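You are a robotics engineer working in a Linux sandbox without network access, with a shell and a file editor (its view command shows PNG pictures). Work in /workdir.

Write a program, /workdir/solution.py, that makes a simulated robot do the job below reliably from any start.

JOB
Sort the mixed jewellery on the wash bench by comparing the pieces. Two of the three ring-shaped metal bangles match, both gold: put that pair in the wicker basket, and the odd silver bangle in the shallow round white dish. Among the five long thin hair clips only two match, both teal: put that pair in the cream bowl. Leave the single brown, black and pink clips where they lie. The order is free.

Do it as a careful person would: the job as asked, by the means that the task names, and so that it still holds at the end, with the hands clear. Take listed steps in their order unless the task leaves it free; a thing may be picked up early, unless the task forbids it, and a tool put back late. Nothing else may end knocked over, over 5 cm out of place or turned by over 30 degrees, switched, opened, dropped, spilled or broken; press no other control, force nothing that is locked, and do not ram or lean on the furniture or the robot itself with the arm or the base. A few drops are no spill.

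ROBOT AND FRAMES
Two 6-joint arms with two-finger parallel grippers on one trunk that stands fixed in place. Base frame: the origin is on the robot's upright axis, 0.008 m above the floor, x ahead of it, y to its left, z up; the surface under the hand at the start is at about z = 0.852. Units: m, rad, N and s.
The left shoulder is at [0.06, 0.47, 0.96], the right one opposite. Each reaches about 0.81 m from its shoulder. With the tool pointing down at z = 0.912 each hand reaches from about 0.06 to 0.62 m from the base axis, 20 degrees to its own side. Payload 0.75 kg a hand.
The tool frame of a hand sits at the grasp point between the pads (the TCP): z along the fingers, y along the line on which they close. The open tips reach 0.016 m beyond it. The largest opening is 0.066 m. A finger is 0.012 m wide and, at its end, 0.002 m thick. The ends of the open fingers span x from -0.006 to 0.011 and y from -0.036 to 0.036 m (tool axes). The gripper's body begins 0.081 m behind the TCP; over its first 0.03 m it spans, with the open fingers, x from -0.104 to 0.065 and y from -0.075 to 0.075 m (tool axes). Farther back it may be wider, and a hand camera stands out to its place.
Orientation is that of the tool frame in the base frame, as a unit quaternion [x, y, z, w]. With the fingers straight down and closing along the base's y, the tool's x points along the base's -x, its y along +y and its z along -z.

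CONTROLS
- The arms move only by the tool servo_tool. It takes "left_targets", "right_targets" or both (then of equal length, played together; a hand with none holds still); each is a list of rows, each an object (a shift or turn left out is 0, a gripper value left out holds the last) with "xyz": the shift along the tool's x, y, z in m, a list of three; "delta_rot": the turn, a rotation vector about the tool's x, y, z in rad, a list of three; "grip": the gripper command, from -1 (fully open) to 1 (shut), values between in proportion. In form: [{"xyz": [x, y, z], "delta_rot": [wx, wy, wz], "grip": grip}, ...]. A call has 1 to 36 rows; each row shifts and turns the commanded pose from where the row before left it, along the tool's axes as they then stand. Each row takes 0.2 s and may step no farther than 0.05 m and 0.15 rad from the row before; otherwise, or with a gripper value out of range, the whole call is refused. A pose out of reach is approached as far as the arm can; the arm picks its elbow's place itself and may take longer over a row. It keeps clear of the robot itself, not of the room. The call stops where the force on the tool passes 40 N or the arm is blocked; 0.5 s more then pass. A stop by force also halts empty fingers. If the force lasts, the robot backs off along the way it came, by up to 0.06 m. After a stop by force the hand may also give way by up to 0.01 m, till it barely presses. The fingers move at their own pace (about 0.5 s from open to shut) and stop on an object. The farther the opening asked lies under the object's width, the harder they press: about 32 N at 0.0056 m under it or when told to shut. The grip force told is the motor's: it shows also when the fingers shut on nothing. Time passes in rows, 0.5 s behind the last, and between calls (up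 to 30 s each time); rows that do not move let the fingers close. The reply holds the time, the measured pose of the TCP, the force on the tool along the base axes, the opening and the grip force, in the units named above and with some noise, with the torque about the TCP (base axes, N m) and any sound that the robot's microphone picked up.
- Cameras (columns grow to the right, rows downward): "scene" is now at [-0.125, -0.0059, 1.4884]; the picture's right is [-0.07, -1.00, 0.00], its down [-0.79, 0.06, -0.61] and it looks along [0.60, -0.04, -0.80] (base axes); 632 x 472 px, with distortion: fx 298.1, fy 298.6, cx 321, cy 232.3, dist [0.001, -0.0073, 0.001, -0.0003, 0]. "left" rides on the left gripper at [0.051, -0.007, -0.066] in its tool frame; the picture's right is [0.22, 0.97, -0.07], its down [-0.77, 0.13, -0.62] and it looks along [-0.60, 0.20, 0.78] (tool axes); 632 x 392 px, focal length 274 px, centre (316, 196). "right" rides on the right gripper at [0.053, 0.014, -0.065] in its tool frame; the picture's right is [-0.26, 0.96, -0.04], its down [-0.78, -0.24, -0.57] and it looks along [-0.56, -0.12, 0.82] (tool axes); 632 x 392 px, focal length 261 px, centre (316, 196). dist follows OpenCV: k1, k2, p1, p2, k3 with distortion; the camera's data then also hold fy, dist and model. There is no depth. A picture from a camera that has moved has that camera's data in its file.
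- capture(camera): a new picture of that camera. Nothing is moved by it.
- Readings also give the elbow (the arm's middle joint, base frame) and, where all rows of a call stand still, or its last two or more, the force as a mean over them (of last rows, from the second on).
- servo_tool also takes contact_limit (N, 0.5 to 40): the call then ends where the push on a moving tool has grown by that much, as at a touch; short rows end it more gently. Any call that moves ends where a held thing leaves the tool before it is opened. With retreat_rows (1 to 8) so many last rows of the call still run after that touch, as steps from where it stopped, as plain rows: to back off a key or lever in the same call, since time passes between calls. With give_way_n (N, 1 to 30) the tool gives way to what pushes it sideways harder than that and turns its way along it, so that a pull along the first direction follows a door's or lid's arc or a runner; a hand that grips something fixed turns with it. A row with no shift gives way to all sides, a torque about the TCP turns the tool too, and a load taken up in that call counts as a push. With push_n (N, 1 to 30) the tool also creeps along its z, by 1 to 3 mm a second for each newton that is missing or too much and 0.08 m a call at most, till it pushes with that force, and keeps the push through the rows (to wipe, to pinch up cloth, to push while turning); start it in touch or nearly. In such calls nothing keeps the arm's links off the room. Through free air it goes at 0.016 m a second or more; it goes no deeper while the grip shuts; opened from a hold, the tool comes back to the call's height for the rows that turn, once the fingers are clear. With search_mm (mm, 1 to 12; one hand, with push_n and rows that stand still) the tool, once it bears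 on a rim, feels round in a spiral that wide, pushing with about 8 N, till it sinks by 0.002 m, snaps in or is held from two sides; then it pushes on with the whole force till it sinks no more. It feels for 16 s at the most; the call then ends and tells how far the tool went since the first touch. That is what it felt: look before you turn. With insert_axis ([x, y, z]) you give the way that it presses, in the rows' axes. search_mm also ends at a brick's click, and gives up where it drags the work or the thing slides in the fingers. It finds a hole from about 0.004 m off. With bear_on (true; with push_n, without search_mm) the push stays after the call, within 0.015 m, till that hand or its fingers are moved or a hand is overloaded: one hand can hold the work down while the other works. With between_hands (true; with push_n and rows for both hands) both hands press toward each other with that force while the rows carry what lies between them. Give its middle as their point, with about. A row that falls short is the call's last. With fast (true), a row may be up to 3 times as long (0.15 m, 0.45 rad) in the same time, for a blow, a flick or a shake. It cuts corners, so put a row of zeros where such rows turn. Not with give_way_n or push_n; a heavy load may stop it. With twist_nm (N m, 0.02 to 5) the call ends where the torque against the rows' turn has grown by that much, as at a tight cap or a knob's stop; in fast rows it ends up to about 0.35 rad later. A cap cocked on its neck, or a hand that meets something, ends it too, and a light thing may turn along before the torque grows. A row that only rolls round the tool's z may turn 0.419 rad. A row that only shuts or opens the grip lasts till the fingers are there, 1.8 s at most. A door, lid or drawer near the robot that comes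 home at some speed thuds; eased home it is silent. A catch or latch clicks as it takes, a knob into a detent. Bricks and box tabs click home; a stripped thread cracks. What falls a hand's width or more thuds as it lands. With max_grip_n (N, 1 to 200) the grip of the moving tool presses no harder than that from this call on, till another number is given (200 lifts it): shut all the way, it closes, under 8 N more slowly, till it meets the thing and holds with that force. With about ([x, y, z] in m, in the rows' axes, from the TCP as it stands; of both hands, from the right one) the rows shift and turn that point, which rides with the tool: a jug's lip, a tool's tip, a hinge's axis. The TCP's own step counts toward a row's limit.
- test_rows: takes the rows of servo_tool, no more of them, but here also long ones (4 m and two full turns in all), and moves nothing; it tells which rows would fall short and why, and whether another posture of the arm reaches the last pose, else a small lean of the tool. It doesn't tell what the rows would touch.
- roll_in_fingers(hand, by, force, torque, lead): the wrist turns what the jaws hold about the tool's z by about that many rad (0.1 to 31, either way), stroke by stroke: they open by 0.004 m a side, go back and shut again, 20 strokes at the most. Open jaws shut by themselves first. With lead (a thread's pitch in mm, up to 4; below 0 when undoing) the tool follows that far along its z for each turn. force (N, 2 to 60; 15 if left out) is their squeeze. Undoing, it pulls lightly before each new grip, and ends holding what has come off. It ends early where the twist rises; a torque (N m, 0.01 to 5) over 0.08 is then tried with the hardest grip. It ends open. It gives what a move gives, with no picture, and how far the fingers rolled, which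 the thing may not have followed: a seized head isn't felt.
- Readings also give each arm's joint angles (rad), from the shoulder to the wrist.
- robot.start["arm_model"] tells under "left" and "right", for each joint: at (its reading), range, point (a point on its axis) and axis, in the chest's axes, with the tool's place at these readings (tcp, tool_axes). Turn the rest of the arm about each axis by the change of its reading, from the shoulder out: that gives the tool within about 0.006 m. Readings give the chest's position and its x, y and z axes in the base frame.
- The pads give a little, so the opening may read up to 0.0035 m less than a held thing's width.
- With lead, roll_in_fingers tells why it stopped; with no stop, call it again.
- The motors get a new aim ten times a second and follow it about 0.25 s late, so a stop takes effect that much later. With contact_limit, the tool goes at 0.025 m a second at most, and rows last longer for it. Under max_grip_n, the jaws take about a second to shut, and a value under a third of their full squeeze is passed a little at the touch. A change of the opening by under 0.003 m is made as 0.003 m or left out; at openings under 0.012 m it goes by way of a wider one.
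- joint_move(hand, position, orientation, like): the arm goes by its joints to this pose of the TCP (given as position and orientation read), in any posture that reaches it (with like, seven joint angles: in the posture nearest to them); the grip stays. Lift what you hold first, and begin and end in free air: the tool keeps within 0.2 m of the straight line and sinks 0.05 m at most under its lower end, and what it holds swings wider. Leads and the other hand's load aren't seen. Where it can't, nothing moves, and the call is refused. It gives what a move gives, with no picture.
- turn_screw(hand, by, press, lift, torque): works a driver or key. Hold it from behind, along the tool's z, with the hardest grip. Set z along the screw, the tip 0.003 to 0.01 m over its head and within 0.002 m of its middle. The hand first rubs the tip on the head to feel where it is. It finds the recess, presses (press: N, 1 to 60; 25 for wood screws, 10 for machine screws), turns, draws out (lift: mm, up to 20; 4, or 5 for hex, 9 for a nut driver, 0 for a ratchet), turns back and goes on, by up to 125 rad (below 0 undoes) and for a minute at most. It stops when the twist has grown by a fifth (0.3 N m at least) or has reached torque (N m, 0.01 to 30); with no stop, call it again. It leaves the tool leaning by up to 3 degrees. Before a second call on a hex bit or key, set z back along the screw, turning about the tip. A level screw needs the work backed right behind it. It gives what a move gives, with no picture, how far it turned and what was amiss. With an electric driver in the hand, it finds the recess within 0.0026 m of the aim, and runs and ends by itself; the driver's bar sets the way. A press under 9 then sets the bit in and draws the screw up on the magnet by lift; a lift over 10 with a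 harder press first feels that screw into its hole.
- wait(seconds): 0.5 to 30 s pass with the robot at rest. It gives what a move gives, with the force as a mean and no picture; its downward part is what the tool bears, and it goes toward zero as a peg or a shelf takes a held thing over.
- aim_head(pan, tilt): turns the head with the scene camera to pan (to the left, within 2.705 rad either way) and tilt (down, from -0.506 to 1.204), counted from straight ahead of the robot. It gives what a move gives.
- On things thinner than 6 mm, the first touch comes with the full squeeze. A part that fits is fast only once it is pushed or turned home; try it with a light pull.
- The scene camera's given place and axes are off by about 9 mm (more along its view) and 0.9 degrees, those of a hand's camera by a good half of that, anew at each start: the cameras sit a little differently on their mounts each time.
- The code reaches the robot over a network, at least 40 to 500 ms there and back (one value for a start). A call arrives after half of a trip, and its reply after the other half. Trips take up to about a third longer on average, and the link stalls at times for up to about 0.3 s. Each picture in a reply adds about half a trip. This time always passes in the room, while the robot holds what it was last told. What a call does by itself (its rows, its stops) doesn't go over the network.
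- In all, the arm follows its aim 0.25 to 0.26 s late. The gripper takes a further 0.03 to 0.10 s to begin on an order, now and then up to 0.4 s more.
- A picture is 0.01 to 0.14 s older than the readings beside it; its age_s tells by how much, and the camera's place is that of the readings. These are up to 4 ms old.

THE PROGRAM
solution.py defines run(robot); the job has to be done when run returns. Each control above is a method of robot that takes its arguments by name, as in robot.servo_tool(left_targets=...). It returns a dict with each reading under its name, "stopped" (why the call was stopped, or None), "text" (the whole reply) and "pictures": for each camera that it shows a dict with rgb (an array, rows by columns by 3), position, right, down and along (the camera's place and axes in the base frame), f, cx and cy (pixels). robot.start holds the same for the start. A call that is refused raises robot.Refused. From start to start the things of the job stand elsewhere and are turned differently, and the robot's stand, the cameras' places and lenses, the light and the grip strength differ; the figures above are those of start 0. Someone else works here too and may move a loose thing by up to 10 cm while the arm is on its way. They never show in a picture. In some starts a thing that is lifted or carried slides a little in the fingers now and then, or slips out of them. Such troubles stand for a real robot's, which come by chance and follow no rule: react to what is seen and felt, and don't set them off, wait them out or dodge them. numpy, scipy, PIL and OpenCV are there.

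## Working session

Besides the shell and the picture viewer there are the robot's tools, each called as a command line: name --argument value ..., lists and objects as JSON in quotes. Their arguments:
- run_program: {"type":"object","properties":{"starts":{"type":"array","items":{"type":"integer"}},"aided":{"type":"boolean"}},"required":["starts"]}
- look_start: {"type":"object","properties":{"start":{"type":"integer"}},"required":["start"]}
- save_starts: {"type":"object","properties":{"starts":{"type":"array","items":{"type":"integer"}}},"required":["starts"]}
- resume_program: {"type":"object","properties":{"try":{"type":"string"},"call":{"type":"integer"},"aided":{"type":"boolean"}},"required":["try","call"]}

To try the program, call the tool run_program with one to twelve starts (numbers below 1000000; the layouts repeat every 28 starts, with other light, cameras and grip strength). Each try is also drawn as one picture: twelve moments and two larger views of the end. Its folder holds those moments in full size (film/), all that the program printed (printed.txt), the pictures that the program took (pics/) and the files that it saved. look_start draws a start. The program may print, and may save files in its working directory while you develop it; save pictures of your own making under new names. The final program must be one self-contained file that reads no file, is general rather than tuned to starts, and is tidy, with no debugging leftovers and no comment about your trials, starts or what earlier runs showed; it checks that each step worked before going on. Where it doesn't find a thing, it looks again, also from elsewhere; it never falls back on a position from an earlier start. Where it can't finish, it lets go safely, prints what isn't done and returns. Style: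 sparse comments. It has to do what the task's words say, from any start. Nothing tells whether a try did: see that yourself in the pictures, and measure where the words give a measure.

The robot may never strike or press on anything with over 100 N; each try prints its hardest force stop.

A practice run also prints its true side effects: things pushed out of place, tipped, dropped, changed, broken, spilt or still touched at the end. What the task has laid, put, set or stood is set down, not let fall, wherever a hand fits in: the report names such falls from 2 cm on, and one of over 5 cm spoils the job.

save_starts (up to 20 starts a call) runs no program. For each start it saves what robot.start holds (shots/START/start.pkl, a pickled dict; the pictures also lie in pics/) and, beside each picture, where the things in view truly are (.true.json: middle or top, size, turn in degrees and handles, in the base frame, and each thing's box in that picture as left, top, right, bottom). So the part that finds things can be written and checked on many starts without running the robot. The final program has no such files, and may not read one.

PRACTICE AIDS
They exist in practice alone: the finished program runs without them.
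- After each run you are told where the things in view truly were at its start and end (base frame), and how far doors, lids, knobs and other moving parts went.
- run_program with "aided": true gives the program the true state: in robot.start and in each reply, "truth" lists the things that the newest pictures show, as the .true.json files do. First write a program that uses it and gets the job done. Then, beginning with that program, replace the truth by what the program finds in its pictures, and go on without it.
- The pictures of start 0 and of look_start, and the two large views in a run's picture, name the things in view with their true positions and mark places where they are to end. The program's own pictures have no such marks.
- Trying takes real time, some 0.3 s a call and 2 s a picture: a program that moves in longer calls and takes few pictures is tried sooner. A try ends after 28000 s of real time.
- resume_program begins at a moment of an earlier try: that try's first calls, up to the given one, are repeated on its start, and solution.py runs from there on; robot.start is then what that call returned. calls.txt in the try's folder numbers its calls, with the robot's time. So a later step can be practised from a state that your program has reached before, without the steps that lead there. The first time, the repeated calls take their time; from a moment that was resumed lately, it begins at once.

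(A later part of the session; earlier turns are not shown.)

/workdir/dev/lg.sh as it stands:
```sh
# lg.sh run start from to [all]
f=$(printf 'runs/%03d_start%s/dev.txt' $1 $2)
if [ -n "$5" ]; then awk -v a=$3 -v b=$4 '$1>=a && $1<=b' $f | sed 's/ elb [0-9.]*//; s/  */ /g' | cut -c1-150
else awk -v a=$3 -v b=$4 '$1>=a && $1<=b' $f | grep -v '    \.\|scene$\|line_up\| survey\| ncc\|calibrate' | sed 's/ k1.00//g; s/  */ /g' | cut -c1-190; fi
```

run_program --starts '[200,201,202,203,204,205,206,207,208,209]'

```text
start 200: the program ran to its end; ended at 838 s after 424 calls; force stops 0; side effects: bangle was let fall 3 cm into its place; picture: runs/031_start200/film.png
truly, at the start (base frame, m): bangle middle [0.431, 0.2, 0.87], turned 80.0 degrees; guest basket top [0.38, 0.046, 0.87], turned -10.0 degrees; bangle middle [0.326, 0.241, 0.87], turned -45.0 degrees; hair clip middle [0.445, -0.354, 0.866], turned -55.0 degrees; salts bowl top [0.366, -0.155, 0.869], turned 74.0 degrees; hair clip middle [0.338, -0.295, 0.866], turned 139.0 degrees; bangle middle [0.508, -0.15, 0.87], turned 36.0 degrees; spare soap dish top [0.569, -0.01, 0.869], turned -78.0 degrees; hair clip middle [0.323, -0.349, 0.866], turned 30.0 degrees; hair clip middle [0.441, 0.372, 0.866], turned -71.0 degrees; hair clip middle [0.259, -0.181, 0.866], turned 90.0 degrees; guest basket middle [0.38, 0.046, 0.89], turned -10.0 degrees; salts bowl middle [0.366, -0.155, 0.89], turned 74.0 degrees; hair clip jaw middle [0.259, -0.184, 0.873], turned to -0.0 degrees (shut 0.0, open 19.0); hair clip jaw middle [0.34, -0.297, 0.873], turned to -0.0 degrees (shut 0.0, open 19.0); hair clip jaw middle [0.321, -0.351, 0.873], turned to -0.0 degrees (shut 0.0, open 19.0)
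truly, at the end (base frame, m): bangle middle [0.428, 0.055, 0.876], turned 114.0 degrees; guest basket top [0.38, 0.046, 0.87], turned -10.0 degrees; bangle middle [0.345, 0.051, 0.876], turned -82.0 degrees; hair clip middle [0.372, -0.148, 0.897], turned -43.0 degrees; salts bowl top [0.357, -0.156, 0.869], turned 77.0 degrees; bangle middle [0.466, -0.055, 0.898], turned 16.0 degrees; spare soap dish top [0.569, -0.01, 0.869], turned -78.0 degrees; hair clip middle [0.323, -0.349, 0.866], turned 30.0 degrees; hair clip middle [0.441, 0.372, 0.866], turned -71.0 degrees; hair clip middle [0.259, -0.181, 0.866], turned 90.0 degrees; hair clip jaw middle [0.321, -0.351, 0.873], turned to -0.0 degrees (shut 0.0, open 19.0); hair clip jaw middle [0.44, 0.374, 0.873], turned to -0.0 degrees (shut 0.0, open 19.0); pot lid middle [0.523, -0.368, 0.908], turned -92.0 degrees; hand lotion pump middle [0.572, -0.528, 1.031], slid to -0.0 (shut 0.0, open 0.013); hair clip jaw middle [0.259, -0.184, 0.873], turned to -0.0 degrees (shut 0.0, open 19.0); hand balm pot middle [0.523, -0.368, 0.887], turned -92.0 degrees
truly, parts that move: hair clip jaw turns from 0 (shut) to 19 (open) degrees: -0 at the start, -0 to -0 on the way, -0 at the end; hair clip jaw turns from 0 (shut) to 19 (open) degrees: -0 at the start, -0 to -0 on the way, -0 at the end; hair clip jaw turns from 0 (shut) to 19 (open) degrees: -0 at the start, -0 to -0 on the way, -0 at the end; hair clip jaw turns from 0 (shut) to 19 (open) degrees: -0 at the start, -0 to -0 on the way, -0 at the end; hair clip jaw turns from 0 (shut) to 19 (open) degrees: -0 at the start, -0 to -0 on the way, -0 at the end; soap blanks drawer slides from 0 (shut) to 328 (open) mm: 0 at the start, 0 to 0 on the way, 0 at the end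; hair clip jaw turns from 0 (shut) to 19 (open) degrees: -0 at the start, -0 to -0 on the way, -0 at the end; hair clip jaw turns from 0 (shut) to 19 (open) degrees: -0 at the start, -0 to -0 on the way, -0 at the end
A move ended early: stopped in row 11 (right hand): the held thing left the tool; the commanded pose is now the measured one
The silver bangle slipped out of the fingers.
Not done: silver bangles seen in the dish: 0 of 1.

start 201: the program ran to its end; ended at 257 s after 258 calls; force stops 0; side effects: none; picture: runs/031_start201/film.png
truly, at the start (base frame, m): bangle middle [0.413, 0.152, 0.856], turned -175.0 degrees; guest basket top [0.385, -0.033, 0.857], turned -179.0 degrees; bangle middle [0.313, 0.188, 0.856], turned -133.0 degrees; hair clip middle [0.503, -0.432, 0.852], turned -101.0 degrees; salts bowl top [0.385, -0.206, 0.855], turned -171.0 degrees; hair clip middle [0.456, -0.321, 0.852], turned 160.0 degrees; bangle middle [0.522, -0.199, 0.856], turned -6.0 degrees; spare soap dish top [0.571, -0.042, 0.855], turned -85.0 degrees; hair clip middle [0.41, -0.49, 0.852], turned -30.0 degrees; hair clip middle [0.434, 0.236, 0.852], turned 32.0 degrees; hair clip middle [0.302, -0.214, 0.852], turned 88.0 degrees; guest basket middle [0.385, -0.033, 0.877], turned -179.0 degrees; hair clip jaw middle [0.301, -0.217, 0.859], turned to -0.0 degrees (shut 0.0, open 19.0); salts bowl middle [0.385, -0.206, 0.876], turned -171.0 degrees; hair clip jaw middle [0.431, 0.234, 0.859], turned to -0.0 degrees (shut 0.0, open 19.0); hair clip jaw middle [0.458, -0.322, 0.859], turned to -0.0 degrees (shut 0.0, open 19.0)
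truly, at the end (base frame, m): bangle middle [0.428, -0.016, 0.863], turned 176.0 degrees; guest basket top [0.385, -0.029, 0.857], turned -179.0 degrees; bangle middle [0.346, -0.041, 0.863], turned -125.0 degrees; hair clip middle [0.38, -0.214, 0.87], turned -106.0 degrees; salts bowl top [0.382, -0.209, 0.855], turned -170.0 degrees; hair clip middle [0.381, -0.202, 0.879], turned 180.0 degrees; bangle middle [0.568, -0.041, 0.861], turned -81.0 degrees; spare soap dish top [0.571, -0.042, 0.855], turned -85.0 degrees; hair clip middle [0.41, -0.49, 0.852], turned -30.0 degrees; hair clip middle [0.434, 0.236, 0.852], turned 32.0 degrees; hair clip middle [0.302, -0.214, 0.852], turned 88.0 degrees; hair clip jaw middle [0.407, -0.489, 0.859], turned to -0.0 degrees (shut 0.0, open 19.0); hair clip jaw middle [0.301, -0.217, 0.859], turned to -0.0 degrees (shut 0.0, open 19.0); hair clip jaw middle [0.381, -0.209, 0.876], turned to -0.0 degrees (shut 0.0, open 19.0); hair clip jaw middle [0.384, -0.201, 0.885], turned to -0.0 degrees (shut 0.0, open 19.0); salts bowl middle [0.382, -0.209, 0.876], turned -170.0 degrees
truly, parts that move: hair clip jaw turns from 0 (shut) to 19 (open) degrees: -0 at the start, -0 to -0 on the way, -0 at the end; hair clip jaw turns from 0 (shut) to 19 (open) degrees: -0 at the start, -0 to -0 on the way, -0 at the end; hair clip jaw turns from 0 (shut) to 19 (open) degrees: -0 at the start, -0 to -0 on the way, -0 at the end; hair clip jaw turns from 0 (shut) to 19 (open) degrees: -0 at the start, -0 to -0 on the way, -0 at the end; hair clip jaw turns from 0 (shut) to 19 (open) degrees: -0 at the start, -0 to -0 on the way, -0 at the end; soap blanks drawer slides from 0 (shut) to 328 (open) mm: 0 at the start, 0 to 0 on the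 way, 0 at the end; hair clip jaw turns from 0 (shut) to 19 (open) degrees: -0 at the start, -0 to -0 on the way, -0 at the end; hair clip jaw turns from 0 (shut) to 19 (open) degrees: -0 at the start, -0 to -0 on the way, -0 at the end
All five pieces are sorted.

start 202: the program ran to its end; ended at 335 s after 288 calls; force stops 0; side effects: none; picture: runs/031_start202/film.png
truly, at the start (base frame, m): bangle middle [0.404, 0.239, 0.864], turned -89.0 degrees; guest basket top [0.387, 0.08, 0.864], turned 6.0 degrees; bangle middle [0.293, 0.272, 0.864], turned -108.0 degrees; hair clip middle [0.442, -0.31, 0.86], turned -14.0 degrees; salts bowl top [0.371, -0.101, 0.863], turned 4.0 degrees; hair clip middle [0.302, -0.192, 0.86], turned -84.0 degrees; bangle middle [0.516, -0.204, 0.864], turned -175.0 degrees; spare soap dish top [0.581, 0.085, 0.863], turned -72.0 degrees; hair clip middle [0.478, -0.379, 0.86], turned -166.0 degrees; hair clip middle [0.314, 0.38, 0.86], turned 33.0 degrees; hair clip middle [0.27, -0.089, 0.86], turned 49.0 degrees; guest basket middle [0.387, 0.08, 0.882], turned 6.0 degrees; hair clip jaw middle [0.269, -0.091, 0.867], turned to -0.0 degrees (shut 0.0, open 19.0); salts bowl middle [0.371, -0.101, 0.883], turned 4.0 degrees; hair clip jaw middle [0.302, -0.189, 0.867], turned to -0.0 degrees (shut 0.0, open 19.0); hair clip jaw middle [0.312, 0.379, 0.867], turned to -0.0 degrees (shut 0.0, open 19.0)
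truly, at the end (base frame, m): bangle middle [0.353, 0.066, 0.87], turned -129.0 degrees; guest basket top [0.387, 0.08, 0.864], turned 6.0 degrees; bangle middle [0.427, 0.087, 0.87], turned -142.0 degrees; hair clip middle [0.372, -0.099, 0.887], turned -34.0 degrees; salts bowl top [0.37, -0.101, 0.863], turned 5.0 degrees; hair clip middle [0.368, -0.105, 0.877], turned -137.0 degrees; bangle middle [0.582, 0.085, 0.869], turned -123.0 degrees; spare soap dish top [0.581, 0.085, 0.863], turned -72.0 degrees; hair clip middle [0.478, -0.379, 0.86], turned -166.0 degrees; hair clip middle [0.314, 0.38, 0.86], turned 33.0 degrees; hair clip middle [0.27, -0.089, 0.86], turned 49.0 degrees; hair clip jaw middle [0.312, 0.379, 0.867], turned to -0.0 degrees (shut 0.0, open 19.0); hair clip jaw middle [0.48, -0.378, 0.867], turned to -0.0 degrees (shut 0.0, open 19.0); hand lotion pump middle [0.589, -0.471, 1.025], slid to -0.0 (shut 0.0, open 0.013); wooden spatula middle [0.531, 0.408, 0.86], turned -87.0 degrees; pot lid middle [0.536, -0.312, 0.898], turned -91.0 degrees
truly, parts that move: hair clip jaw turns from 0 (shut) to 19 (open) degrees: -0 at the start, -0 to -0 on the way, -0 at the end; hair clip jaw turns from 0 (shut) to 19 (open) degrees: -0 at the start, -0 to -0 on the way, -0 at the end; hair clip jaw turns from 0 (shut) to 19 (open) degrees: -0 at the start, -0 to -0 on the way, -0 at the end; hair clip jaw turns from 0 (shut) to 19 (open) degrees: -0 at the start, -0 to -0 on the way, -0 at the end; hair clip jaw turns from 0 (shut) to 19 (open) degrees: -0 at the start, -0 to -0 on the way, -0 at the end; hand lotion pump slides from 0 (shut) to 13 (open) mm: -0 at the start, -0 to -0 on the way, -0 at the end; soap blanks drawer slides from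 0 (shut) to 328 (open) mm: 0 at the start, 0 to 0 on the way, 0 at the end; hair clip jaw turns from 0 (shut) to 19 (open) degrees: -0 at the start, -0 to -0 on the way, -0 at the end
All five pieces are sorted.

start 203: the program ran to its end; ended at 287 s after 248 calls; force stops 0; side effects: none; picture: runs/031_start203/film.png
truly, at the start (base frame, m): bangle middle [0.376, 0.222, 0.866], turned -104.0 degrees; guest basket top [0.348, 0.06, 0.866], turned 3.0 degrees; bangle middle [0.264, 0.199, 0.866], turned -168.0 degrees; hair clip middle [0.311, -0.3, 0.861], turned 30.0 degrees; salts bowl top [0.367, -0.136, 0.864], turned -6.0 degrees; hair clip middle [0.366, -0.294, 0.861], turned -63.0 degrees; bangle middle [0.5, -0.082, 0.866], turned -91.0 degrees; spare soap dish top [0.553, 0.015, 0.864], turned -95.0 degrees; hair clip middle [0.245, -0.328, 0.861], turned 94.0 degrees; hair clip middle [0.394, 0.415, 0.861], turned 17.0 degrees; hair clip middle [0.235, -0.114, 0.861], turned 140.0 degrees; hair clip jaw middle [0.238, -0.116, 0.869], turned to -0.0 degrees (shut 0.0, open 19.0); guest basket middle [0.348, 0.06, 0.886], turned 3.0 degrees; salts bowl middle [0.367, -0.136, 0.886], turned -6.0 degrees; hair clip jaw middle [0.308, -0.301, 0.869], turned to -0.0 degrees (shut 0.0, open 19.0); hair clip jaw middle [0.364, -0.291, 0.869], turned to -0.0 degrees (shut 0.0, open 19.0)
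truly, at the end (base frame, m): bangle middle [0.384, 0.071, 0.872], turned -33.0 degrees; guest basket top [0.348, 0.061, 0.866], turned 3.0 degrees; bangle middle [0.312, 0.04, 0.872], turned -169.0 degrees; hair clip middle [0.371, -0.144, 0.896], turned -4.0 degrees; salts bowl top [0.371, -0.134, 0.864], turned -4.0 degrees; hair clip middle [0.37, -0.136, 0.884], turned -94.0 degrees; bangle middle [0.557, 0.014, 0.871], turned -112.0 degrees; spare soap dish top [0.553, 0.014, 0.864], turned -96.0 degrees; hair clip middle [0.245, -0.328, 0.861], turned 94.0 degrees; hair clip middle [0.394, 0.415, 0.861], turned 17.0 degrees; hair clip jaw middle [0.245, -0.331, 0.869], turned to -0.0 degrees (shut 0.0, open 19.0); hair clip jaw middle [0.392, 0.414, 0.869], turned to -0.0 degrees (shut 0.0, open 19.0); wooden spatula middle [0.483, 0.384, 0.861], turned -85.0 degrees; hand lotion pump middle [0.568, -0.493, 1.027], slid to -0.0 (shut 0.0, open 0.013); pot lid middle [0.51, -0.335, 0.902], turned -89.0 degrees; hand balm pot middle [0.51, -0.335, 0.882], turned -89.0 degrees
truly, parts that move: hair clip jaw turns from 0 (shut) to 19 (open) degrees: -0 at the start, -0 to -0 on the way, -0 at the end; hair clip jaw turns from 0 (shut) to 19 (open) degrees: -0 at the start, -0 to -0 on the way, -0 at the end; hair clip jaw turns from 0 (shut) to 19 (open) degrees: -0 at the start, -0 to -0 on the way, -0 at the end; hair clip jaw turns from 0 (shut) to 19 (open) degrees: -0 at the start, -0 to -0 on the way, -0 at the end; hair clip jaw turns from 0 (shut) to 19 (open) degrees: -0 at the start, -0 to -0 on the way, -0 at the end; hand lotion pump slides from 0 (shut) to 13 (open) mm: -0 at the start, -0 to -0 on the way, -0 at the end; soap blanks drawer slides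 from 0 (shut) to 328 (open) mm: 0 at the start, 0 to 0 on the way, 0 at the end; hair clip jaw turns from 0 (shut) to 19 (open) degrees: -0 at the start, -0 to -0 on the way, -0 at the end
All five pieces are sorted.

start 204: the program ran to its end; ended at 297 s after 261 calls; force stops 0; side effects: none; picture: runs/031_start204/film.png
truly, at the start (base frame, m): bangle middle [0.384, 0.322, 0.866], turned -77.0 degrees; guest basket top [0.362, 0.12, 0.866], turned -5.0 degrees; bangle middle [0.307, 0.275, 0.866], turned 162.0 degrees; hair clip middle [0.443, -0.301, 0.862], turned -21.0 degrees; salts bowl top [0.357, -0.056, 0.864], turned 104.0 degrees; hair clip middle [0.401, -0.233, 0.862], turned -113.0 degrees; bangle middle [0.473, -0.117, 0.866], turned 12.0 degrees; spare soap dish top [0.563, 0.129, 0.864], turned -98.0 degrees; hair clip middle [0.336, -0.216, 0.862], turned -37.0 degrees; hair clip middle [0.298, 0.449, 0.862], turned 174.0 degrees; hair clip middle [0.26, -0.15, 0.862], turned 79.0 degrees; hair clip jaw middle [0.26, -0.152, 0.869], turned to -0.0 degrees (shut 0.0, open 19.0); guest basket middle [0.362, 0.12, 0.886], turned -5.0 degrees; salts bowl middle [0.357, -0.056, 0.885], turned 104.0 degrees; hair clip jaw middle [0.334, -0.214, 0.869], turned to -0.0 degrees (shut 0.0, open 19.0); hair clip jaw middle [0.402, -0.23, 0.869], turned to -0.0 degrees (shut 0.0, open 19.0)
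truly, at the end (base frame, m): bangle middle [0.319, 0.107, 0.872], turned -128.0 degrees; guest basket top [0.362, 0.12, 0.866], turned -5.0 degrees; bangle middle [0.405, 0.124, 0.872], turned -173.0 degrees; hair clip middle [0.351, -0.066, 0.894], turned 19.0 degrees; salts bowl top [0.348, -0.057, 0.864], turned 112.0 degrees; hair clip middle [0.347, -0.059, 0.884], turned -132.0 degrees; bangle middle [0.564, 0.127, 0.871], turned 24.0 degrees; spare soap dish top [0.563, 0.129, 0.864], turned -98.0 degrees; hair clip middle [0.336, -0.216, 0.862], turned -37.0 degrees; hair clip middle [0.298, 0.449, 0.862], turned 174.0 degrees; hair clip middle [0.26, -0.15, 0.862], turned 79.0 degrees; hair clip jaw middle [0.301, 0.448, 0.869], turned to -0.0 degrees (shut 0.0, open 19.0); wooden spatula middle [0.489, 0.462, 0.862], turned -84.0 degrees; hair clip jaw middle [0.334, -0.214, 0.869], turned to -0.0 degrees (shut 0.0, open 19.0); hand lotion pump middle [0.592, -0.413, 1.027], slid to -0.0 (shut 0.0, open 0.013); face mask cup middle [0.555, 0.434, 0.89], turned -88.0 degrees
truly, parts that move: hair clip jaw turns from 0 (shut) to 19 (open) degrees: -0 at the start, -0 to -0 on the way, -0 at the end; hair clip jaw turns from 0 (shut) to 19 (open) degrees: -0 at the start, -0 to -0 on the way, -0 at the end; hair clip jaw turns from 0 (shut) to 19 (open) degrees: -0 at the start, -0 to -0 on the way, -0 at the end; hair clip jaw turns from 0 (shut) to 19 (open) degrees: -0 at the start, -0 to -0 on the way, -0 at the end; hair clip jaw turns from 0 (shut) to 19 (open) degrees: -0 at the start, -0 to -0 on the way, -0 at the end; monday lid turns from 0 (shut) to 120 (open) degrees: -0 at the start, -0 to -0 on the way, -0 at the end; hand lotion pump slides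 from 0 (shut) to 13 (open) mm: -0 at the start, -0 to -0 on the way, -0 at the end; hair clip jaw turns from 0 (shut) to 19 (open) degrees: -0 at the start, -0 to -0 on the way, -0 at the end
All five pieces are sorted.

start 205: the program ran to its end; ended at 300 s after 244 calls; force stops 0; side effects: none; picture: runs/031_start205/film.png
truly, at the start (base frame, m): bangle middle [0.496, 0.222, 0.866], turned -105.0 degrees; guest basket top [0.396, 0.099, 0.866], turned -11.0 degrees; bangle middle [0.344, 0.248, 0.866], turned 102.0 degrees; hair clip middle [0.411, -0.321, 0.862], turned -123.0 degrees; salts bowl top [0.404, -0.094, 0.865], turned 162.0 degrees; hair clip middle [0.351, -0.225, 0.862], turned 102.0 degrees; bangle middle [0.554, -0.094, 0.866], turned 98.0 degrees; spare soap dish top [0.599, 0.004, 0.865], turned -110.0 degrees; hair clip middle [0.31, -0.403, 0.862], turned -21.0 degrees; hair clip middle [0.421, 0.408, 0.862], turned -118.0 degrees; hair clip middle [0.297, -0.089, 0.862], turned 84.0 degrees; hair clip jaw middle [0.297, -0.092, 0.869], turned to -0.0 degrees (shut 0.0, open 19.0); salts bowl middle [0.404, -0.094, 0.887], turned 162.0 degrees; hair clip jaw middle [0.351, -0.227, 0.869], turned to -0.0 degrees (shut 0.0, open 19.0); guest basket middle [0.396, 0.099, 0.885], turned -11.0 degrees; hair clip jaw middle [0.412, -0.318, 0.869], turned to -0.0 degrees (shut 0.0, open 19.0)
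truly, at the end (base frame, m): bangle middle [0.435, 0.079, 0.872], turned -128.0 degrees; guest basket top [0.396, 0.096, 0.866], turned -12.0 degrees; bangle middle [0.361, 0.093, 0.872], turned 56.0 degrees; hair clip middle [0.396, -0.104, 0.881], turned -135.0 degrees; salts bowl top [0.4, -0.101, 0.865], turned 161.0 degrees; hair clip middle [0.407, -0.097, 0.891], turned 129.0 degrees; bangle middle [0.599, 0.005, 0.871], turned 68.0 degrees; spare soap dish top [0.599, 0.004, 0.865], turned -110.0 degrees; hair clip middle [0.31, -0.403, 0.862], turned -21.0 degrees; hair clip middle [0.421, 0.408, 0.862], turned -118.0 degrees; hair clip middle [0.297, -0.089, 0.862], turned 84.0 degrees; hair clip jaw middle [0.308, -0.402, 0.869], turned to -0.0 degrees (shut 0.0, open 19.0); hair clip jaw middle [0.422, 0.411, 0.869], turned to -0.0 degrees (shut 0.0, open 19.0); hand lotion pump middle [0.573, -0.512, 1.027], slid to -0.0 (shut 0.0, open 0.013); pot lid middle [0.537, -0.348, 0.9], turned -97.0 degrees; hand balm pot middle [0.537, -0.348, 0.88], turned -97.0 degrees
truly, parts that move: hair clip jaw turns from 0 (shut) to 19 (open) degrees: -0 at the start, -0 to -0 on the way, -0 at the end; hair clip jaw turns from 0 (shut) to 19 (open) degrees: -0 at the start, -0 to -0 on the way, -0 at the end; hair clip jaw turns from 0 (shut) to 19 (open) degrees: -0 at the start, -0 to -0 on the way, -0 at the end; hair clip jaw turns from 0 (shut) to 19 (open) degrees: -0 at the start, -0 to -0 on the way, -0 at the end; hair clip jaw turns from 0 (shut) to 19 (open) degrees: -0 at the start, -0 to -0 on the way, -0 at the end; hand lotion pump slides from 0 (shut) to 13 (open) mm: -0 at the start, -0 to -0 on the way, -0 at the end; soap blanks drawer slides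 from 0 (shut) to 328 (open) mm: 0 at the start, 0 to 0 on the way, 0 at the end; hair clip jaw turns from 0 (shut) to 19 (open) degrees: -0 at the start, -0 to -0 on the way, -0 at the end
All five pieces are sorted.

start 206: the program ran to its end; ended at 311 s after 306 calls; force stops 0; side effects: none; picture: runs/031_start206/film.png
truly, at the start (base frame, m): bangle middle [0.433, 0.281, 0.873], turned -145.0 degrees; guest basket top [0.398, 0.086, 0.873], turned 1.0 degrees; bangle middle [0.319, 0.266, 0.873], turned -38.0 degrees; hair clip middle [0.533, -0.199, 0.869], turned -66.0 degrees; salts bowl top [0.441, -0.131, 0.872], turned -105.0 degrees; hair clip middle [0.375, -0.231, 0.869], turned 80.0 degrees; bangle middle [0.544, -0.083, 0.873], turned 85.0 degrees; spare soap dish top [0.607, 0.08, 0.872], turned -93.0 degrees; hair clip middle [0.363, -0.376, 0.869], turned 103.0 degrees; hair clip middle [0.468, 0.453, 0.869], turned 134.0 degrees; hair clip middle [0.345, -0.14, 0.869], turned 72.0 degrees; hair clip jaw middle [0.344, -0.143, 0.876], turned to -0.0 degrees (shut 0.0, open 19.0); guest basket middle [0.398, 0.086, 0.892], turned 1.0 degrees; salts bowl middle [0.441, -0.131, 0.894], turned -105.0 degrees; hair clip jaw middle [0.374, -0.234, 0.876], turned to -0.0 degrees (shut 0.0, open 19.0); hair clip jaw middle [0.532, -0.197, 0.876], turned to -0.0 degrees (shut 0.0, open 19.0)
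truly, at the end (base frame, m): bangle middle [0.438, 0.091, 0.879], turned -128.0 degrees; guest basket top [0.398, 0.086, 0.873], turned 0.0 degrees; bangle middle [0.357, 0.07, 0.879], turned -60.0 degrees; hair clip middle [0.435, -0.146, 0.909], turned -45.0 degrees; salts bowl top [0.439, -0.132, 0.872], turned -105.0 degrees; hair clip middle [0.44, -0.133, 0.894], turned 44.0 degrees; bangle middle [0.605, 0.078, 0.878], turned 21.0 degrees; spare soap dish top [0.607, 0.079, 0.872], turned -93.0 degrees; hair clip middle [0.363, -0.376, 0.869], turned 103.0 degrees; hair clip middle [0.468, 0.453, 0.869], turned 134.0 degrees; hair clip middle [0.345, -0.14, 0.869], turned 72.0 degrees; hair clip jaw middle [0.364, -0.379, 0.876], turned to -0.0 degrees (shut 0.0, open 19.0); hair clip jaw middle [0.47, 0.451, 0.876], turned to -0.0 degrees (shut 0.0, open 19.0); wooden spatula middle [0.542, 0.442, 0.869], turned -82.0 degrees; hair clip jaw middle [0.344, -0.143, 0.876], turned to -0.0 degrees (shut 0.0, open 19.0); hair clip jaw middle [0.432, -0.142, 0.916], turned to -0.0 degrees (shut 0.0, open 19.0)
truly, parts that move: hair clip jaw turns from 0 (shut) to 19 (open) degrees: -0 at the start, -0 to -0 on the way, -0 at the end; hair clip jaw turns from 0 (shut) to 19 (open) degrees: -0 at the start, -0 to -0 on the way, -0 at the end; hair clip jaw turns from 0 (shut) to 19 (open) degrees: -0 at the start, -0 to -0 on the way, -0 at the end; hair clip jaw turns from 0 (shut) to 19 (open) degrees: -0 at the start, -0 to -0 on the way, -0 at the end; hair clip jaw turns from 0 (shut) to 19 (open) degrees: -0 at the start, -0 to -0 on the way, -0 at the end; soap blanks drawer slides from 0 (shut) to 328 (open) mm: 0 at the start, 0 to 0 on the way, 0 at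 the end; hand lotion pump slides from 0 (shut) to 13 (open) mm: -0 at the start, -0 to -0 on the way, -0 at the end; hair clip jaw turns from 0 (shut) to 19 (open) degrees: -0 at the start, -0 to -0 on the way, -0 at the end
All five pieces are sorted.

start 207: the program ran to its end; ended at 315 s after 271 calls; force stops 0; side effects: none; picture: runs/031_start207/film.png
truly, at the start (base frame, m): bangle middle [0.431, 0.194, 0.867], turned -109.0 degrees; guest basket top [0.374, 0.06, 0.867], turned 6.0 degrees; bangle middle [0.297, 0.27, 0.867], turned -134.0 degrees; hair clip middle [0.511, -0.198, 0.863], turned 28.0 degrees; salts bowl top [0.377, -0.131, 0.866], turned -158.0 degrees; hair clip middle [0.368, -0.302, 0.863], turned -135.0 degrees; bangle middle [0.506, -0.118, 0.867], turned -85.0 degrees; spare soap dish top [0.557, 0.079, 0.866], turned -94.0 degrees; hair clip middle [0.356, -0.438, 0.863], turned 165.0 degrees; hair clip middle [0.417, 0.412, 0.863], turned 81.0 degrees; hair clip middle [0.268, -0.148, 0.863], turned 111.0 degrees; hair clip jaw middle [0.269, -0.151, 0.871], turned to -0.0 degrees (shut 0.0, open 19.0); salts bowl middle [0.377, -0.131, 0.889], turned -158.0 degrees; hair clip jaw middle [0.37, -0.3, 0.871], turned to -0.0 degrees (shut 0.0, open 19.0); guest basket middle [0.374, 0.06, 0.886], turned 6.0 degrees; hair clip jaw middle [0.509, -0.2, 0.871], turned to -0.0 degrees (shut 0.0, open 19.0)
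truly, at the end (base frame, m): bangle middle [0.414, 0.082, 0.873], turned -95.0 degrees; guest basket top [0.374, 0.059, 0.867], turned 6.0 degrees; bangle middle [0.341, 0.048, 0.873], turned -137.0 degrees; hair clip middle [0.377, -0.135, 0.883], turned 3.0 degrees; salts bowl top [0.383, -0.134, 0.866], turned -164.0 degrees; hair clip middle [0.387, -0.132, 0.893], turned -57.0 degrees; bangle middle [0.558, 0.077, 0.872], turned -101.0 degrees; spare soap dish top [0.557, 0.079, 0.866], turned -94.0 degrees; hair clip middle [0.356, -0.438, 0.863], turned 165.0 degrees; hair clip middle [0.417, 0.412, 0.863], turned 81.0 degrees; hair clip middle [0.268, -0.148, 0.863], turned 111.0 degrees; hair clip jaw middle [0.359, -0.438, 0.871], turned to -0.0 degrees (shut 0.0, open 19.0); hair clip jaw middle [0.417, 0.409, 0.871], turned to -0.0 degrees (shut 0.0, open 19.0); wooden spatula middle [0.491, 0.404, 0.863], turned -82.0 degrees; cleaning sponge middle [0.506, 0.606, 0.879]; hair clip jaw middle [0.269, -0.151, 0.871], turned to -0.0 degrees (shut 0.0, open 19.0)
truly, parts that move: hair clip jaw turns from 0 (shut) to 19 (open) degrees: -0 at the start, -0 to -0 on the way, -0 at the end; hair clip jaw turns from 0 (shut) to 19 (open) degrees: -0 at the start, -0 to -0 on the way, -0 at the end; hair clip jaw turns from 0 (shut) to 19 (open) degrees: -0 at the start, -0 to -0 on the way, -0 at the end; hair clip jaw turns from 0 (shut) to 19 (open) degrees: -0 at the start, -0 to -0 on the way, -0 at the end; hair clip jaw turns from 0 (shut) to 19 (open) degrees: -0 at the start, -0 to -0 on the way, -0 at the end; soap blanks drawer slides from 0 (shut) to 328 (open) mm: 0 at the start, 0 to 0 on the way, 0 at the end; hair clip jaw turns from 0 (shut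) to 19 (open) degrees: -0 at the start, -0 to -0 on the way, -0 at the end; hair clip jaw turns from 0 (shut) to 19 (open) degrees: -0 at the start, -0 to -0 on the way, -0 at the end
All five pieces are sorted.

start 208: the program ran to its end; ended at 231 s after 247 calls; force stops 0; side effects: none; picture: runs/031_start208/film.png
truly, at the start (base frame, m): bangle middle [0.441, 0.382, 0.862], turned 102.0 degrees; guest basket top [0.343, 0.105, 0.862], turned -10.0 degrees; bangle middle [0.29, 0.273, 0.862], turned 148.0 degrees; hair clip middle [0.441, -0.319, 0.858], turned 58.0 degrees; salts bowl top [0.333, -0.081, 0.86], turned 8.0 degrees; hair clip middle [0.278, -0.215, 0.858], turned 25.0 degrees; bangle middle [0.466, -0.051, 0.862], turned 72.0 degrees; spare soap dish top [0.54, 0.056, 0.86], turned -91.0 degrees; hair clip middle [0.28, -0.343, 0.858], turned -115.0 degrees; hair clip middle [0.442, 0.454, 0.858], turned -25.0 degrees; hair clip middle [0.23, -0.195, 0.858], turned -91.0 degrees; guest basket middle [0.343, 0.105, 0.881], turned -10.0 degrees; salts bowl middle [0.333, -0.081, 0.882], turned 8.0 degrees; hair clip jaw middle [0.23, -0.192, 0.865], turned to -0.0 degrees (shut 0.0, open 19.0); hair clip jaw middle [0.276, -0.217, 0.865], turned to -0.0 degrees (shut 0.0, open 19.0); water jug middle [0.559, 0.226, 0.919], turned -131.0 degrees
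truly, at the end (base frame, m): bangle middle [0.39, 0.108, 0.868], turned 125.0 degrees; guest basket top [0.343, 0.105, 0.862], turned -10.0 degrees; bangle middle [0.306, 0.099, 0.868], turned 114.0 degrees; hair clip middle [0.318, -0.079, 0.884], turned 53.0 degrees; salts bowl top [0.332, -0.082, 0.86], turned 8.0 degrees; bangle middle [0.542, 0.055, 0.867], turned 25.0 degrees; spare soap dish top [0.54, 0.056, 0.86], turned -91.0 degrees; hair clip middle [0.28, -0.343, 0.858], turned -115.0 degrees; hair clip middle [0.442, 0.454, 0.858], turned -25.0 degrees; hair clip middle [0.23, -0.195, 0.858], turned -92.0 degrees; hair clip jaw middle [0.281, -0.341, 0.865], turned to -0.0 degrees (shut 0.0, open 19.0); hair clip jaw middle [0.439, 0.455, 0.865], turned to -0.0 degrees (shut 0.0, open 19.0); hand lotion pump middle [0.567, -0.458, 1.023], slid to -0.0 (shut 0.0, open 0.013); hair clip jaw middle [0.23, -0.192, 0.865], turned to -0.0 degrees (shut 0.0, open 19.0); wooden spatula middle [0.515, 0.421, 0.857], turned -87.0 degrees; pot lid middle [0.515, -0.299, 0.898], turned -91.0 degrees
truly, parts that move: hair clip jaw turns from 0 (shut) to 19 (open) degrees: -0 at the start, -0 to -0 on the way, -0 at the end; hair clip jaw turns from 0 (shut) to 19 (open) degrees: -0 at the start, -0 to -0 on the way, -0 at the end; hair clip jaw turns from 0 (shut) to 19 (open) degrees: -0 at the start, -0 to -0 on the way, -0 at the end; hair clip jaw turns from 0 (shut) to 19 (open) degrees: -0 at the start, -0 to -0 on the way, -0 at the end; hair clip jaw turns from 0 (shut) to 19 (open) degrees: -0 at the start, -0 to -0 on the way, -0 at the end; hand lotion pump slides from 0 (shut) to 13 (open) mm: -0 at the start, -0 to -0 on the way, -0 at the end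; soap blanks drawer slides from 0 (shut) to 328 (open) mm: 0 at the start, 0 to 0 on the way, 0 at the end; hair clip jaw turns from 0 (shut) to 19 (open) degrees: -0 at the start, -0 to -0 on the way, -0 at the end
All five pieces are sorted.

start 209: the program ran to its end; ended at 255 s after 252 calls; force stops 0; side effects: none; picture: runs/031_start209/film.png
truly, at the start (base frame, m): bangle middle [0.491, 0.243, 0.875], turned 97.0 degrees; guest basket top [0.413, 0.075, 0.875], turned 169.0 degrees; bangle middle [0.355, 0.266, 0.875], turned 42.0 degrees; hair clip middle [0.372, -0.251, 0.87], turned 52.0 degrees; salts bowl top [0.413, -0.118, 0.873], turned -123.0 degrees; hair clip middle [0.443, -0.251, 0.87], turned 132.0 degrees; bangle middle [0.527, -0.102, 0.875], turned 12.0 degrees; spare soap dish top [0.62, 0.014, 0.873], turned -79.0 degrees; hair clip middle [0.299, -0.295, 0.87], turned 145.0 degrees; hair clip middle [0.478, 0.343, 0.87], turned -131.0 degrees; hair clip middle [0.301, -0.121, 0.87], turned -134.0 degrees; hair clip jaw middle [0.303, -0.118, 0.878], turned to -0.0 degrees (shut 0.0, open 19.0); salts bowl middle [0.413, -0.118, 0.895], turned -123.0 degrees; hair clip jaw middle [0.37, -0.253, 0.878], turned to -0.0 degrees (shut 0.0, open 19.0); hair clip jaw middle [0.302, -0.297, 0.878], turned to -0.0 degrees (shut 0.0, open 19.0); hair clip jaw middle [0.445, -0.253, 0.878], turned to -0.0 degrees (shut 0.0, open 19.0)
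truly, at the end (base frame, m): bangle middle [0.456, 0.066, 0.881], turned 115.0 degrees; guest basket top [0.413, 0.075, 0.875], turned 169.0 degrees; bangle middle [0.363, 0.07, 0.881], turned -8.0 degrees; hair clip middle [0.408, -0.109, 0.902], turned 58.0 degrees; salts bowl top [0.416, -0.114, 0.873], turned -122.0 degrees; hair clip middle [0.41, -0.114, 0.889], turned 149.0 degrees; bangle middle [0.619, 0.013, 0.88], turned 6.0 degrees; spare soap dish top [0.621, 0.013, 0.873], turned -81.0 degrees; hair clip middle [0.299, -0.295, 0.87], turned 145.0 degrees; hair clip middle [0.478, 0.343, 0.87], turned -131.0 degrees; hair clip middle [0.301, -0.121, 0.87], turned -134.0 degrees; hair clip jaw middle [0.302, -0.297, 0.878], turned to -0.0 degrees (shut 0.0, open 19.0); hand lotion pump middle [0.568, -0.499, 1.035], slid to -0.0 (shut 0.0, open 0.013); hair clip jaw middle [0.48, 0.345, 0.878], turned to -0.0 degrees (shut 0.0, open 19.0); pot lid middle [0.532, -0.335, 0.91], turned -97.0 degrees; hand lotion bottle middle [0.569, -0.49, 0.939], turned -7.0 degrees
truly, parts that move: hair clip jaw turns from 0 (shut) to 19 (open) degrees: -0 at the start, -0 to -0 on the way, -0 at the end; hair clip jaw turns from 0 (shut) to 19 (open) degrees: -0 at the start, -0 to -0 on the way, -0 at the end; hair clip jaw turns from 0 (shut) to 19 (open) degrees: -0 at the start, -0 to -0 on the way, -0 at the end; hair clip jaw turns from 0 (shut) to 19 (open) degrees: -0 at the start, -0 to -0 on the way, -0 at the end; hand lotion pump slides from 0 (shut) to 13 (open) mm: -0 at the start, -0 to -0 on the way, -0 at the end; hair clip jaw turns from 0 (shut) to 19 (open) degrees: -0 at the start, -0 to -0 on the way, -0 at the end; soap blanks drawer slides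 from 0 (shut) to 328 (open) mm: 0 at the start, 0 to 0 on the way, 0 at the end; hair clip jaw turns from 0 (shut) to 19 (open) degrees: -0 at the start, -0 to -0 on the way, -0 at the end
All five pieces are sorted.
```

```bash
cd /workdir && python3 dev/brief.py 31:200 | cut -c1-220 | head -80
```

```text
== runs/031_start200
7 gold 0.336,0.250 l p0 r0 c0.09 .82 .84 T0,0,5 shut5 rel0.1 set0,0,-1 .77
57 gold 0.445,0.213 l p10 r0 c0.42 .86 .79 .75 T-1,0,1 shut3 rel0.3 set2,-2,0 .70
112 teal 0.360,-0.290 r p10 r0 c2.22 .80 .78 T-1,0,2 shut11 rel1.1 rim-1,2,-2(0.73) set1,-1,1 cov1.4
161 teal 0.466,-0.344 r p-20 r0 c5.79 .80 .80 .75 T1,0,3 shut11 rel3.3 rim2,-2,5(0.55) set0,1,1 cov2.4
215 silver 0.528,-0.139 r p35 r0 c4.81 .85 NONE give@223.5
228 silver 0.483,-0.089 r p35 r0 c5.02 .82 .78 T-1,1,1 shut7 rel3.8 STOP@261.5 LOST@266.3 I2
272 silver 0.474,-0.040 r p35 r0 c5.55 .57
283 silver 0.451,-0.002 r p35 r0 c6.37 NONE I2
296 silver 0.475,-0.040 r p35 r0 c5.67 .55
307 silver 0.445,-0.008 r p35 r0 c6.25 NONE I2 I1 I2 I1 I0 I0 I0 I0 I0 I0 I0 I1
425 silver 0.635,0.359 l p0 r-24 c32.3 BENCH .58
446 silver 0.642,0.341 l p20 r-8 c49.9 BENCH NONE RESYNC@462.8 I1 I0 RESYNC@488.1 I2 I1 I0 I0 I0 I0 I0 I0 I0 I1
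572 silver 0.644,0.365 l p28 r-24 c60.2 NONE I2
602 silver 0.475,-0.040 r p35 r-8 c5.60 .57
613 silver 0.454,0.001 r p35 r-8 c6.53 NONE I2
626 silver 0.475,-0.040 r p35 r-8 c5.55 .58
637 silver 0.451,-0.002 r p28 r-8 c7.02 NONE I2
649 silver 0.474,-0.039 r p35 r0 c5.67 .58
661 silver 0.456,0.003 r p35 r16 c6.98 NONE I2
674 silver 0.477,-0.040 r p35 r0 c7.26 NONE I2 I0 I2 I1 I0 I0 I0 I0 I0 I0 I0 I1
750 silver 0.643,0.362 l p28 r-24 c50.4 NONE I1 I0 I2 I1 I0 I0 I0 I0 I0 I0 I0 I1 I0 I0
```

View /workdir/runs/031_start200/film.png

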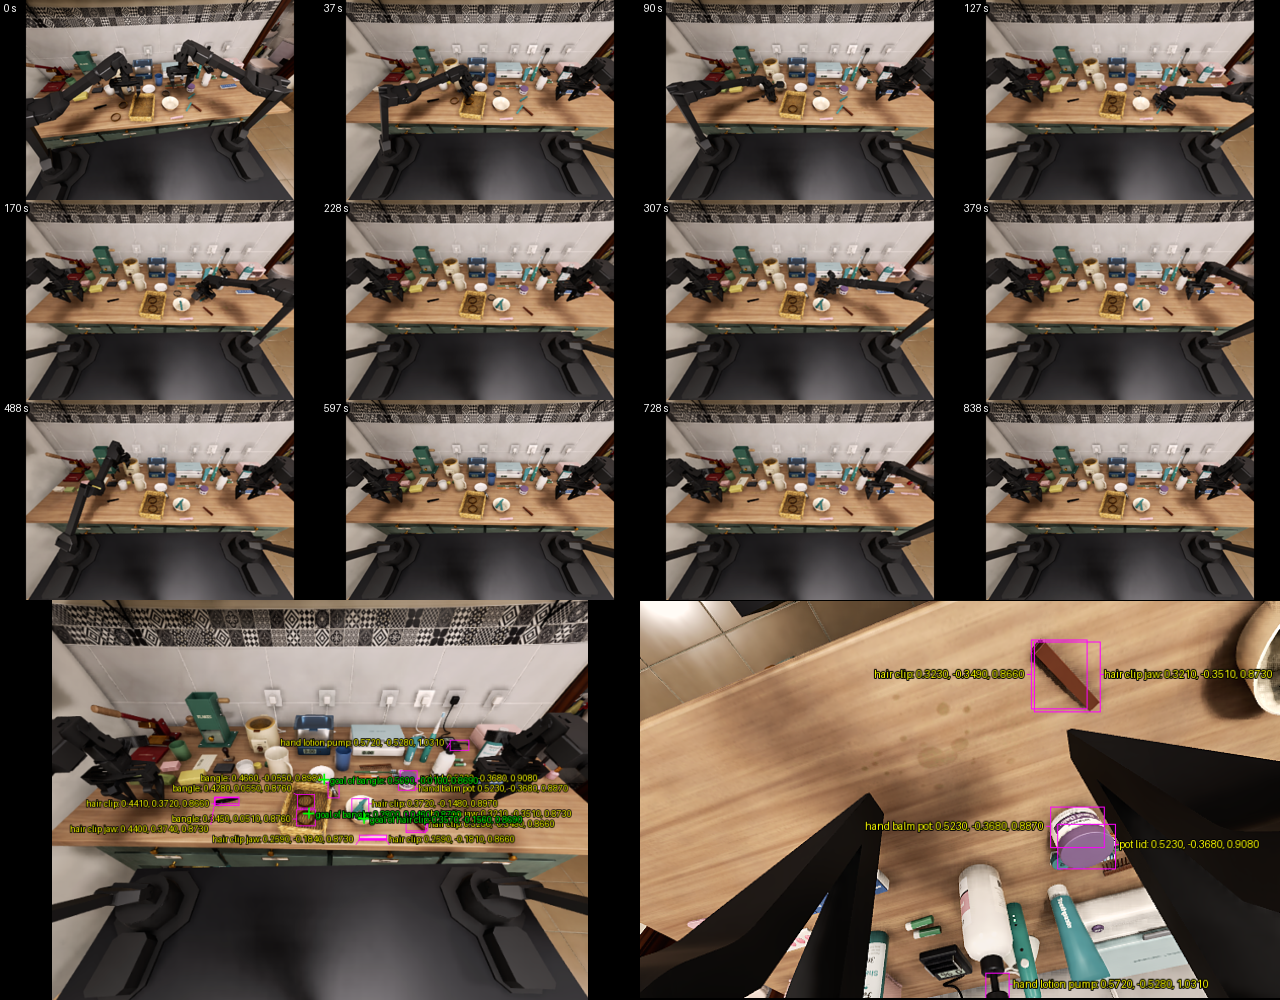

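```bash
cd /workdir && sh dev/lg.sh 31 200 226 300 a; ls runs/031_start200/pics | sed -n 1,400p | grep png | tr '\n' ' ' | cut -c1-1800
```

```text
 228.2 . r 9 [ 0.251 -0.4501 1.0623] lag [ 1.1 -0.4 -5. ] F [8.8, 1.6, 3.8] 0.0657 
 228.2 pic 37 scene
 228.2 survey <bowl 0.371,-0.146,0.000 y0 k1.02 s0.93 t-0.14> <dish 0.587,0.001,0.000 y0 k0.98 s0.97 t-0.08> <basket 0.396,0.055,-0.000 y-8 k1.05 s0.7
 228.2 grasp <silver 0.483,-0.089,0.000 y0 k1.00 s0.76 t0.04> right 35 0 0.026 5.021 dish
 233.5 . r 13 [ 0.4802 -0.173 0.9443] lag [-2.5 -2.6 -1.5] F [-15.3, -7.7, -0.7] 0.0258 
 233.5 pic 38 right
 233.5 spot <silver 0.469,-0.079,-0.010 y0 k1.00 s0.82 t0.04> <silver 0.459,-0.126,0.022 y0 k1.00 s0.55 t-0.13> <gold 0.448,-0.056,0.019 y0 k1.00 s0.5
 233.5 pic 39 scene
 233.5 ncc silver 0.9991 1
 233.5 line_up [-0.0143 0.0101 -0.0104] [-0.0272 -0.0058 0.8573]
 236.0 . r 5 [ 0.4857 -0.1029 0.8901] lag [-1.5 -3.8 1.9] F [-15.5, -10.7, 1.0] 0.0258 
 236.9 . r 1 [ 0.4873 -0.0985 0.8895] lag [-1.4 -3.2 1.3] F [-16.1, -10.6, -0.2] 0.0258 
 236.9 pic 40 right
 236.9 spot <silver 0.485,-0.089,0.002 y0 k1.00 s0.78 t0.07>
 236.9 line_up [-0.0076 0.0104 -0.0057] [-0.0228 -0.0055 0.8596]
 238.1 . r 1 [ 0.4875 -0.0983 0.8895] lag [-1.2 -3. 1.3] F [-15.6, -11.1, -0.4] 0.0258 
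 239.0 . r 1 [ 0.4886 -0.0976 0.8831] lag [-2.1 -1.9 2.9] F [-9.1, -6.2, 3.3] 0.0258 
 239.8 . r 1 [ 0.4911 -0.0978 0.8758] lag [-1.5 -1.4 3.6] F [-8.2, -5.0, 3.3] 0.0258 
 240.7 . r 1 [ 0.4935 -0.0964 0.8717] lag [ 0.8 -0.1 7.4] F [3.6, 2.8, 6.2] 0.0258 
 241.6 . r 1 [ 0.4928 -0.0967 0.8676] lag [1.2 1.1 7.4] F [3.7, 1.7, 6.1] 0.0258 
 242.4 . r 1 [ 0.4922 -0.0972 0.8659] lag [1.3 1.9 8.2] F [4.4, 2.1, 6.3] 0.0258 
 243.3 . r 1 [ 0.4912 -0.0975 0.8637] lag [0.7 2.6 8.5] F [5.2, 3.0, 7.8] 0.0255 
 244.2 . r 1 [ 0.4915 -0.0975 0.8636] lag [ 1. 2.6 10.9] F [4.6, 1.4, 10.2] 0.0251 
 245.0 . r 1 [ 0.4916 -0.0974 0.8636] lag [ 1.1 2.6 13.4] F [1.7, -0.3, 12.2] 0.0251 
 245.9 . r 1 [ 0.4908 -0.0975 0.8639] lag [-0.7 -0.1 -3.7] F [2.5, 2.2, -0.3] 0.0258 
 245.9 touch [-0.0008 0.0013 0.0014]
 247.7 . r 2 [ 0.4901 -0.0979 0.8639] lag [-1.3 -0.5 -3.7] F [-4.6, -1.1, -0.2] 0.0091 
 248.6 . r 1 [ 0.4902 -0.0976 0.8642] lag [-1.3 -0.2 -0.9] F [-4.7, -2.9, 0.7] 0.0091 
 249.4 . r 1 [ 0.4906 -0.097 0.8647] lag [-0.9 0.3 2.1] F [-3.4, -1.4, 3.8] 0.0091 
 250.3 . r 1 [ 0.492 -0.0961 0.8656] lag [0.4 1.2 5.4] F [3.7, 3.1, 5.2] 0.0091 
 251.2 . r 1 [ 0.4922 -0.0957 0.8651] lag [0.5 1.5 7.4] F [4.2, 2.4, 5.2] 0.0091 
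 252.0 . r 1 [ 0.4926 -0.0958 0.8639] lag [0.9 1.4 8.7] F [3.9, 2.4, 7.2] 0.0091 
 252.9 . r 1 [ 0.4931 -0.0957 0.8639] lag [ 1.4 1.5 11.2] F [2.4, -0.6, 8.8] 0.0095 
 253.8 . r 1 [ 0.4931 -0.0954 0.8638] lag [ 1.4 1.7 13.5] F [3.9, -0.5, 13.6] 0.0095 
 254.6 . r 1 [ 0.4932 -0.0954 0.8638] lag [ 1.5 1.7 16. ] F [3.5, 0.2, 15.5] 0.0095 
 255.7 . r 1 [ 0.4932 -0.0948 0.8643] lag [0. 0.5 2.5] F [3.0, 1.3, 2.7] 0.0091 
 256.9 . r 2 [ 0.4934 -0.0941 0.8652] lag [0.2 1.1 3.3] F [-2.1, 1.5, 2.4] 0.0068 
 256.9 shut 0.0068
 258.2 . r 3 [ 0.4878 -0.0984 0.8843] lag [ -4.8 -2.8 -23.7] F [-2.9, -1.4, -9.8] 0.0068 
 258.2 pic 41 scene
 258.2 ncc dish 0.9978 1
 258.2 release 3.751 [ 0. -0. 0.0145] [-42.4822 -8. ]
 261.5 . r 11 [ 0.5169 -0.0725 0.9681] lag [-2. -6.8 11.5] F [7.6, 9.9, 3.8] 0 stopped in row 11 (right hand): the held thing left the tool; the comma
 263.4 . r 6 [ 0.4597 -0.1041 1.0498] lag [ 4.3 0.6 -7.9] F [13.0, 14.0, 2.7] 0 
 266.3 . r 11 [ 0.2547 -0.4521 1.0725] lag [ 4.6 -2.5 -2.1] F [10.8, 1.0, 7.5] 0 
 266.3 pic 42 scene
 266.3 survey <bowl 0.371,-0.146,0.000 y0 k1.01 s0.92 t-0.14> <dish 0.587,0.001,0.000 y0 k0.98 s0.97 t-0.08> <basket 0.396,0.055,-0.000 y-8 k1.05 s0.7
 266.3 LOST
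 272.4 . r 20 [ 0.5366 -0.0919 1.0089] lag [ 2. -3.2 12.1] F [5.9, 2.1, 5.8] 0.0661 
 272.4 pic 43 right
 272.4 inspect [0.5873 0.0007 0. ] <silver 0.440,0.060,0.006 y0 k1.00 s0.76 t-0.02> <silver 0.474,-0.040,0.035 y0 k1.00 s0.70 t0.06> 2
 272.4 grasp <silver 0.474,-0.040,0.035 y0 k1.00 s0.70 t0.06> right 35 0 0.026 5.552 dish
 283.6 . r 18 [ 0.4178 -0.1197 0.9592] lag [ 3.2 -2. 0.5] F [8.6, 6.3, 2.8] 0.0258 
 283.6 pic 44 right
 283.6 spot <silver 0.447,0.002,0.036 y0 k1.00 s0.57 t-0.11> <silver 0.427,-0.031,0.053 y0 k1.00 s0.54 t0.16>
 283.6 line_up [-0.0266 0.0419 0.0011] [-0.0232 -0.007 0.8657]
 283.6 grasp <silver 0.451,-0.002,0.035 y0 k1.00 s0.70 t0.06> right 35 0 0.026 6.374 dish
 286.6 . r 6 [ 0.3871 -0.012 1.0028] lag [-1.1 -4.1 6.8] F [-10.8, -17.9, -6.6] 0.0258 
 286.6 pic 45 right
 286.6 spot
 290.2 . r 12 [ 0.2532 -0.4527 1.0752] lag [ 3.2 -3.1 -0.5] F [8.7, 0.6, 3.6] 0.0661 
 290.2 pic 46 scene
 290.2 survey <bowl 0.371,-0.146,0.000 y0 k1.01 s0.92 t-0.14> <dish 0.587,0.001,0.000 y0 k0.98 s0.97 t-0.09> <basket 0.396,0.054,-0.000 y-8 k1.05 s0.7
 296.0 . r 20 [ 0.5358 -0.092 1.0084] lag [ 1.1 -3.3 11.5] F [3.9, 2.2, 6.1] 0.0661 
 296.0 pic 47 right
 296.0 inspect [0.5873 0.0007 0. ] <silver 0.442,0.058,0.006 y0 k1.00 s0.79 t-0.12> <silver 0.475,-0.040,0.035 y0 k1.00 s0.69 t0.05> 2
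 296.0 grasp <silver 0.475,-0.040,0.035 y0 k1.00 s0.69 t0.05> right 35 0 0.026 5.675 dish
000_left.png 000_right.png 000_scene.png 003_left.png 007_right.png 009_scene.png 011_left.png 014_left.png 037_scene.png 039_scene.png 043_scene.png 059_left.png 061_scene.png 063_left.png 069_left.png 071_left.png 098_scene.png 100_scene.png 104_scene.png 121_left.png 124_scene.png 126_right.png 130_right.png 156_scene.png 158_scene.png 159_right.png 162_scene.png 176_right.png 178_scene.png 180_right.png 184_right.png 188_right.png 213_scene.png 215_scene.png 216_right.png 219_scene.png 230_right.png 233_scene.png 235_right.png 238_right.png 242_scene.png 244_right.png 245_scene.png 248_right.png 272_scene.png 276_scene.png 278_right.png 281_right.png 283_right.png 285_scene.png 287_right.png 290_right.png 292_right.png 294_scene.png 296_right.png 298_right.png 302_left.png 304_left.png 308_right.png 310_right.png 312_right.png 315_right.png 317_right.png 320_right.png 323_left.png 325_left.png 328_left.png 330_left.png 332_scene.png 334_right.png 336_right.png 341_left.png 343_left.png 346_right.png 349_right.png 351_right.png 353_right.png 355_right.png 358_right.png 361_left.png 363_left.png 366_left.png 368_scene.png 370_right.png 372_right.png 374_right.png 376_scene.png 378_right.png 380_right.png 382_right.png 384_scene.png 386_right.png 388_right.png 390_right.png 392_scene.png 394_right.png 396_right.png 398_scene.png 400_right.png 402_right.png 405_left.png 407_left.png 410_right.png 412_right.png 415_right.png 417_right.png 419_right.png 421_right.png 424_left.png 426_left.png 429_left.png 431_scene.png 433_right.png 435_right.png 438_left.png 440_left.png 443_right.png 445_right.png 447_right.png 449_right.png 452_right.png 454_right.png 457_left.png 459_left.png 461_left.png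 463_left.png 
```

```bash
cd /workdir && python3 - <<'E'
from PIL import Image
d='runs/031_start200/pics/'
n=['248_right','278_right','281_right','283_right','296_right','298_right']
M=Image.new('RGB',(632*2,392*3))
for i,k in enumerate(n): M.paste(Image.open(d+k+'.png'),(632*(i%2),392*(i//2)))
M.save('dev/m0.png')
E
```

```text
(no output)
```

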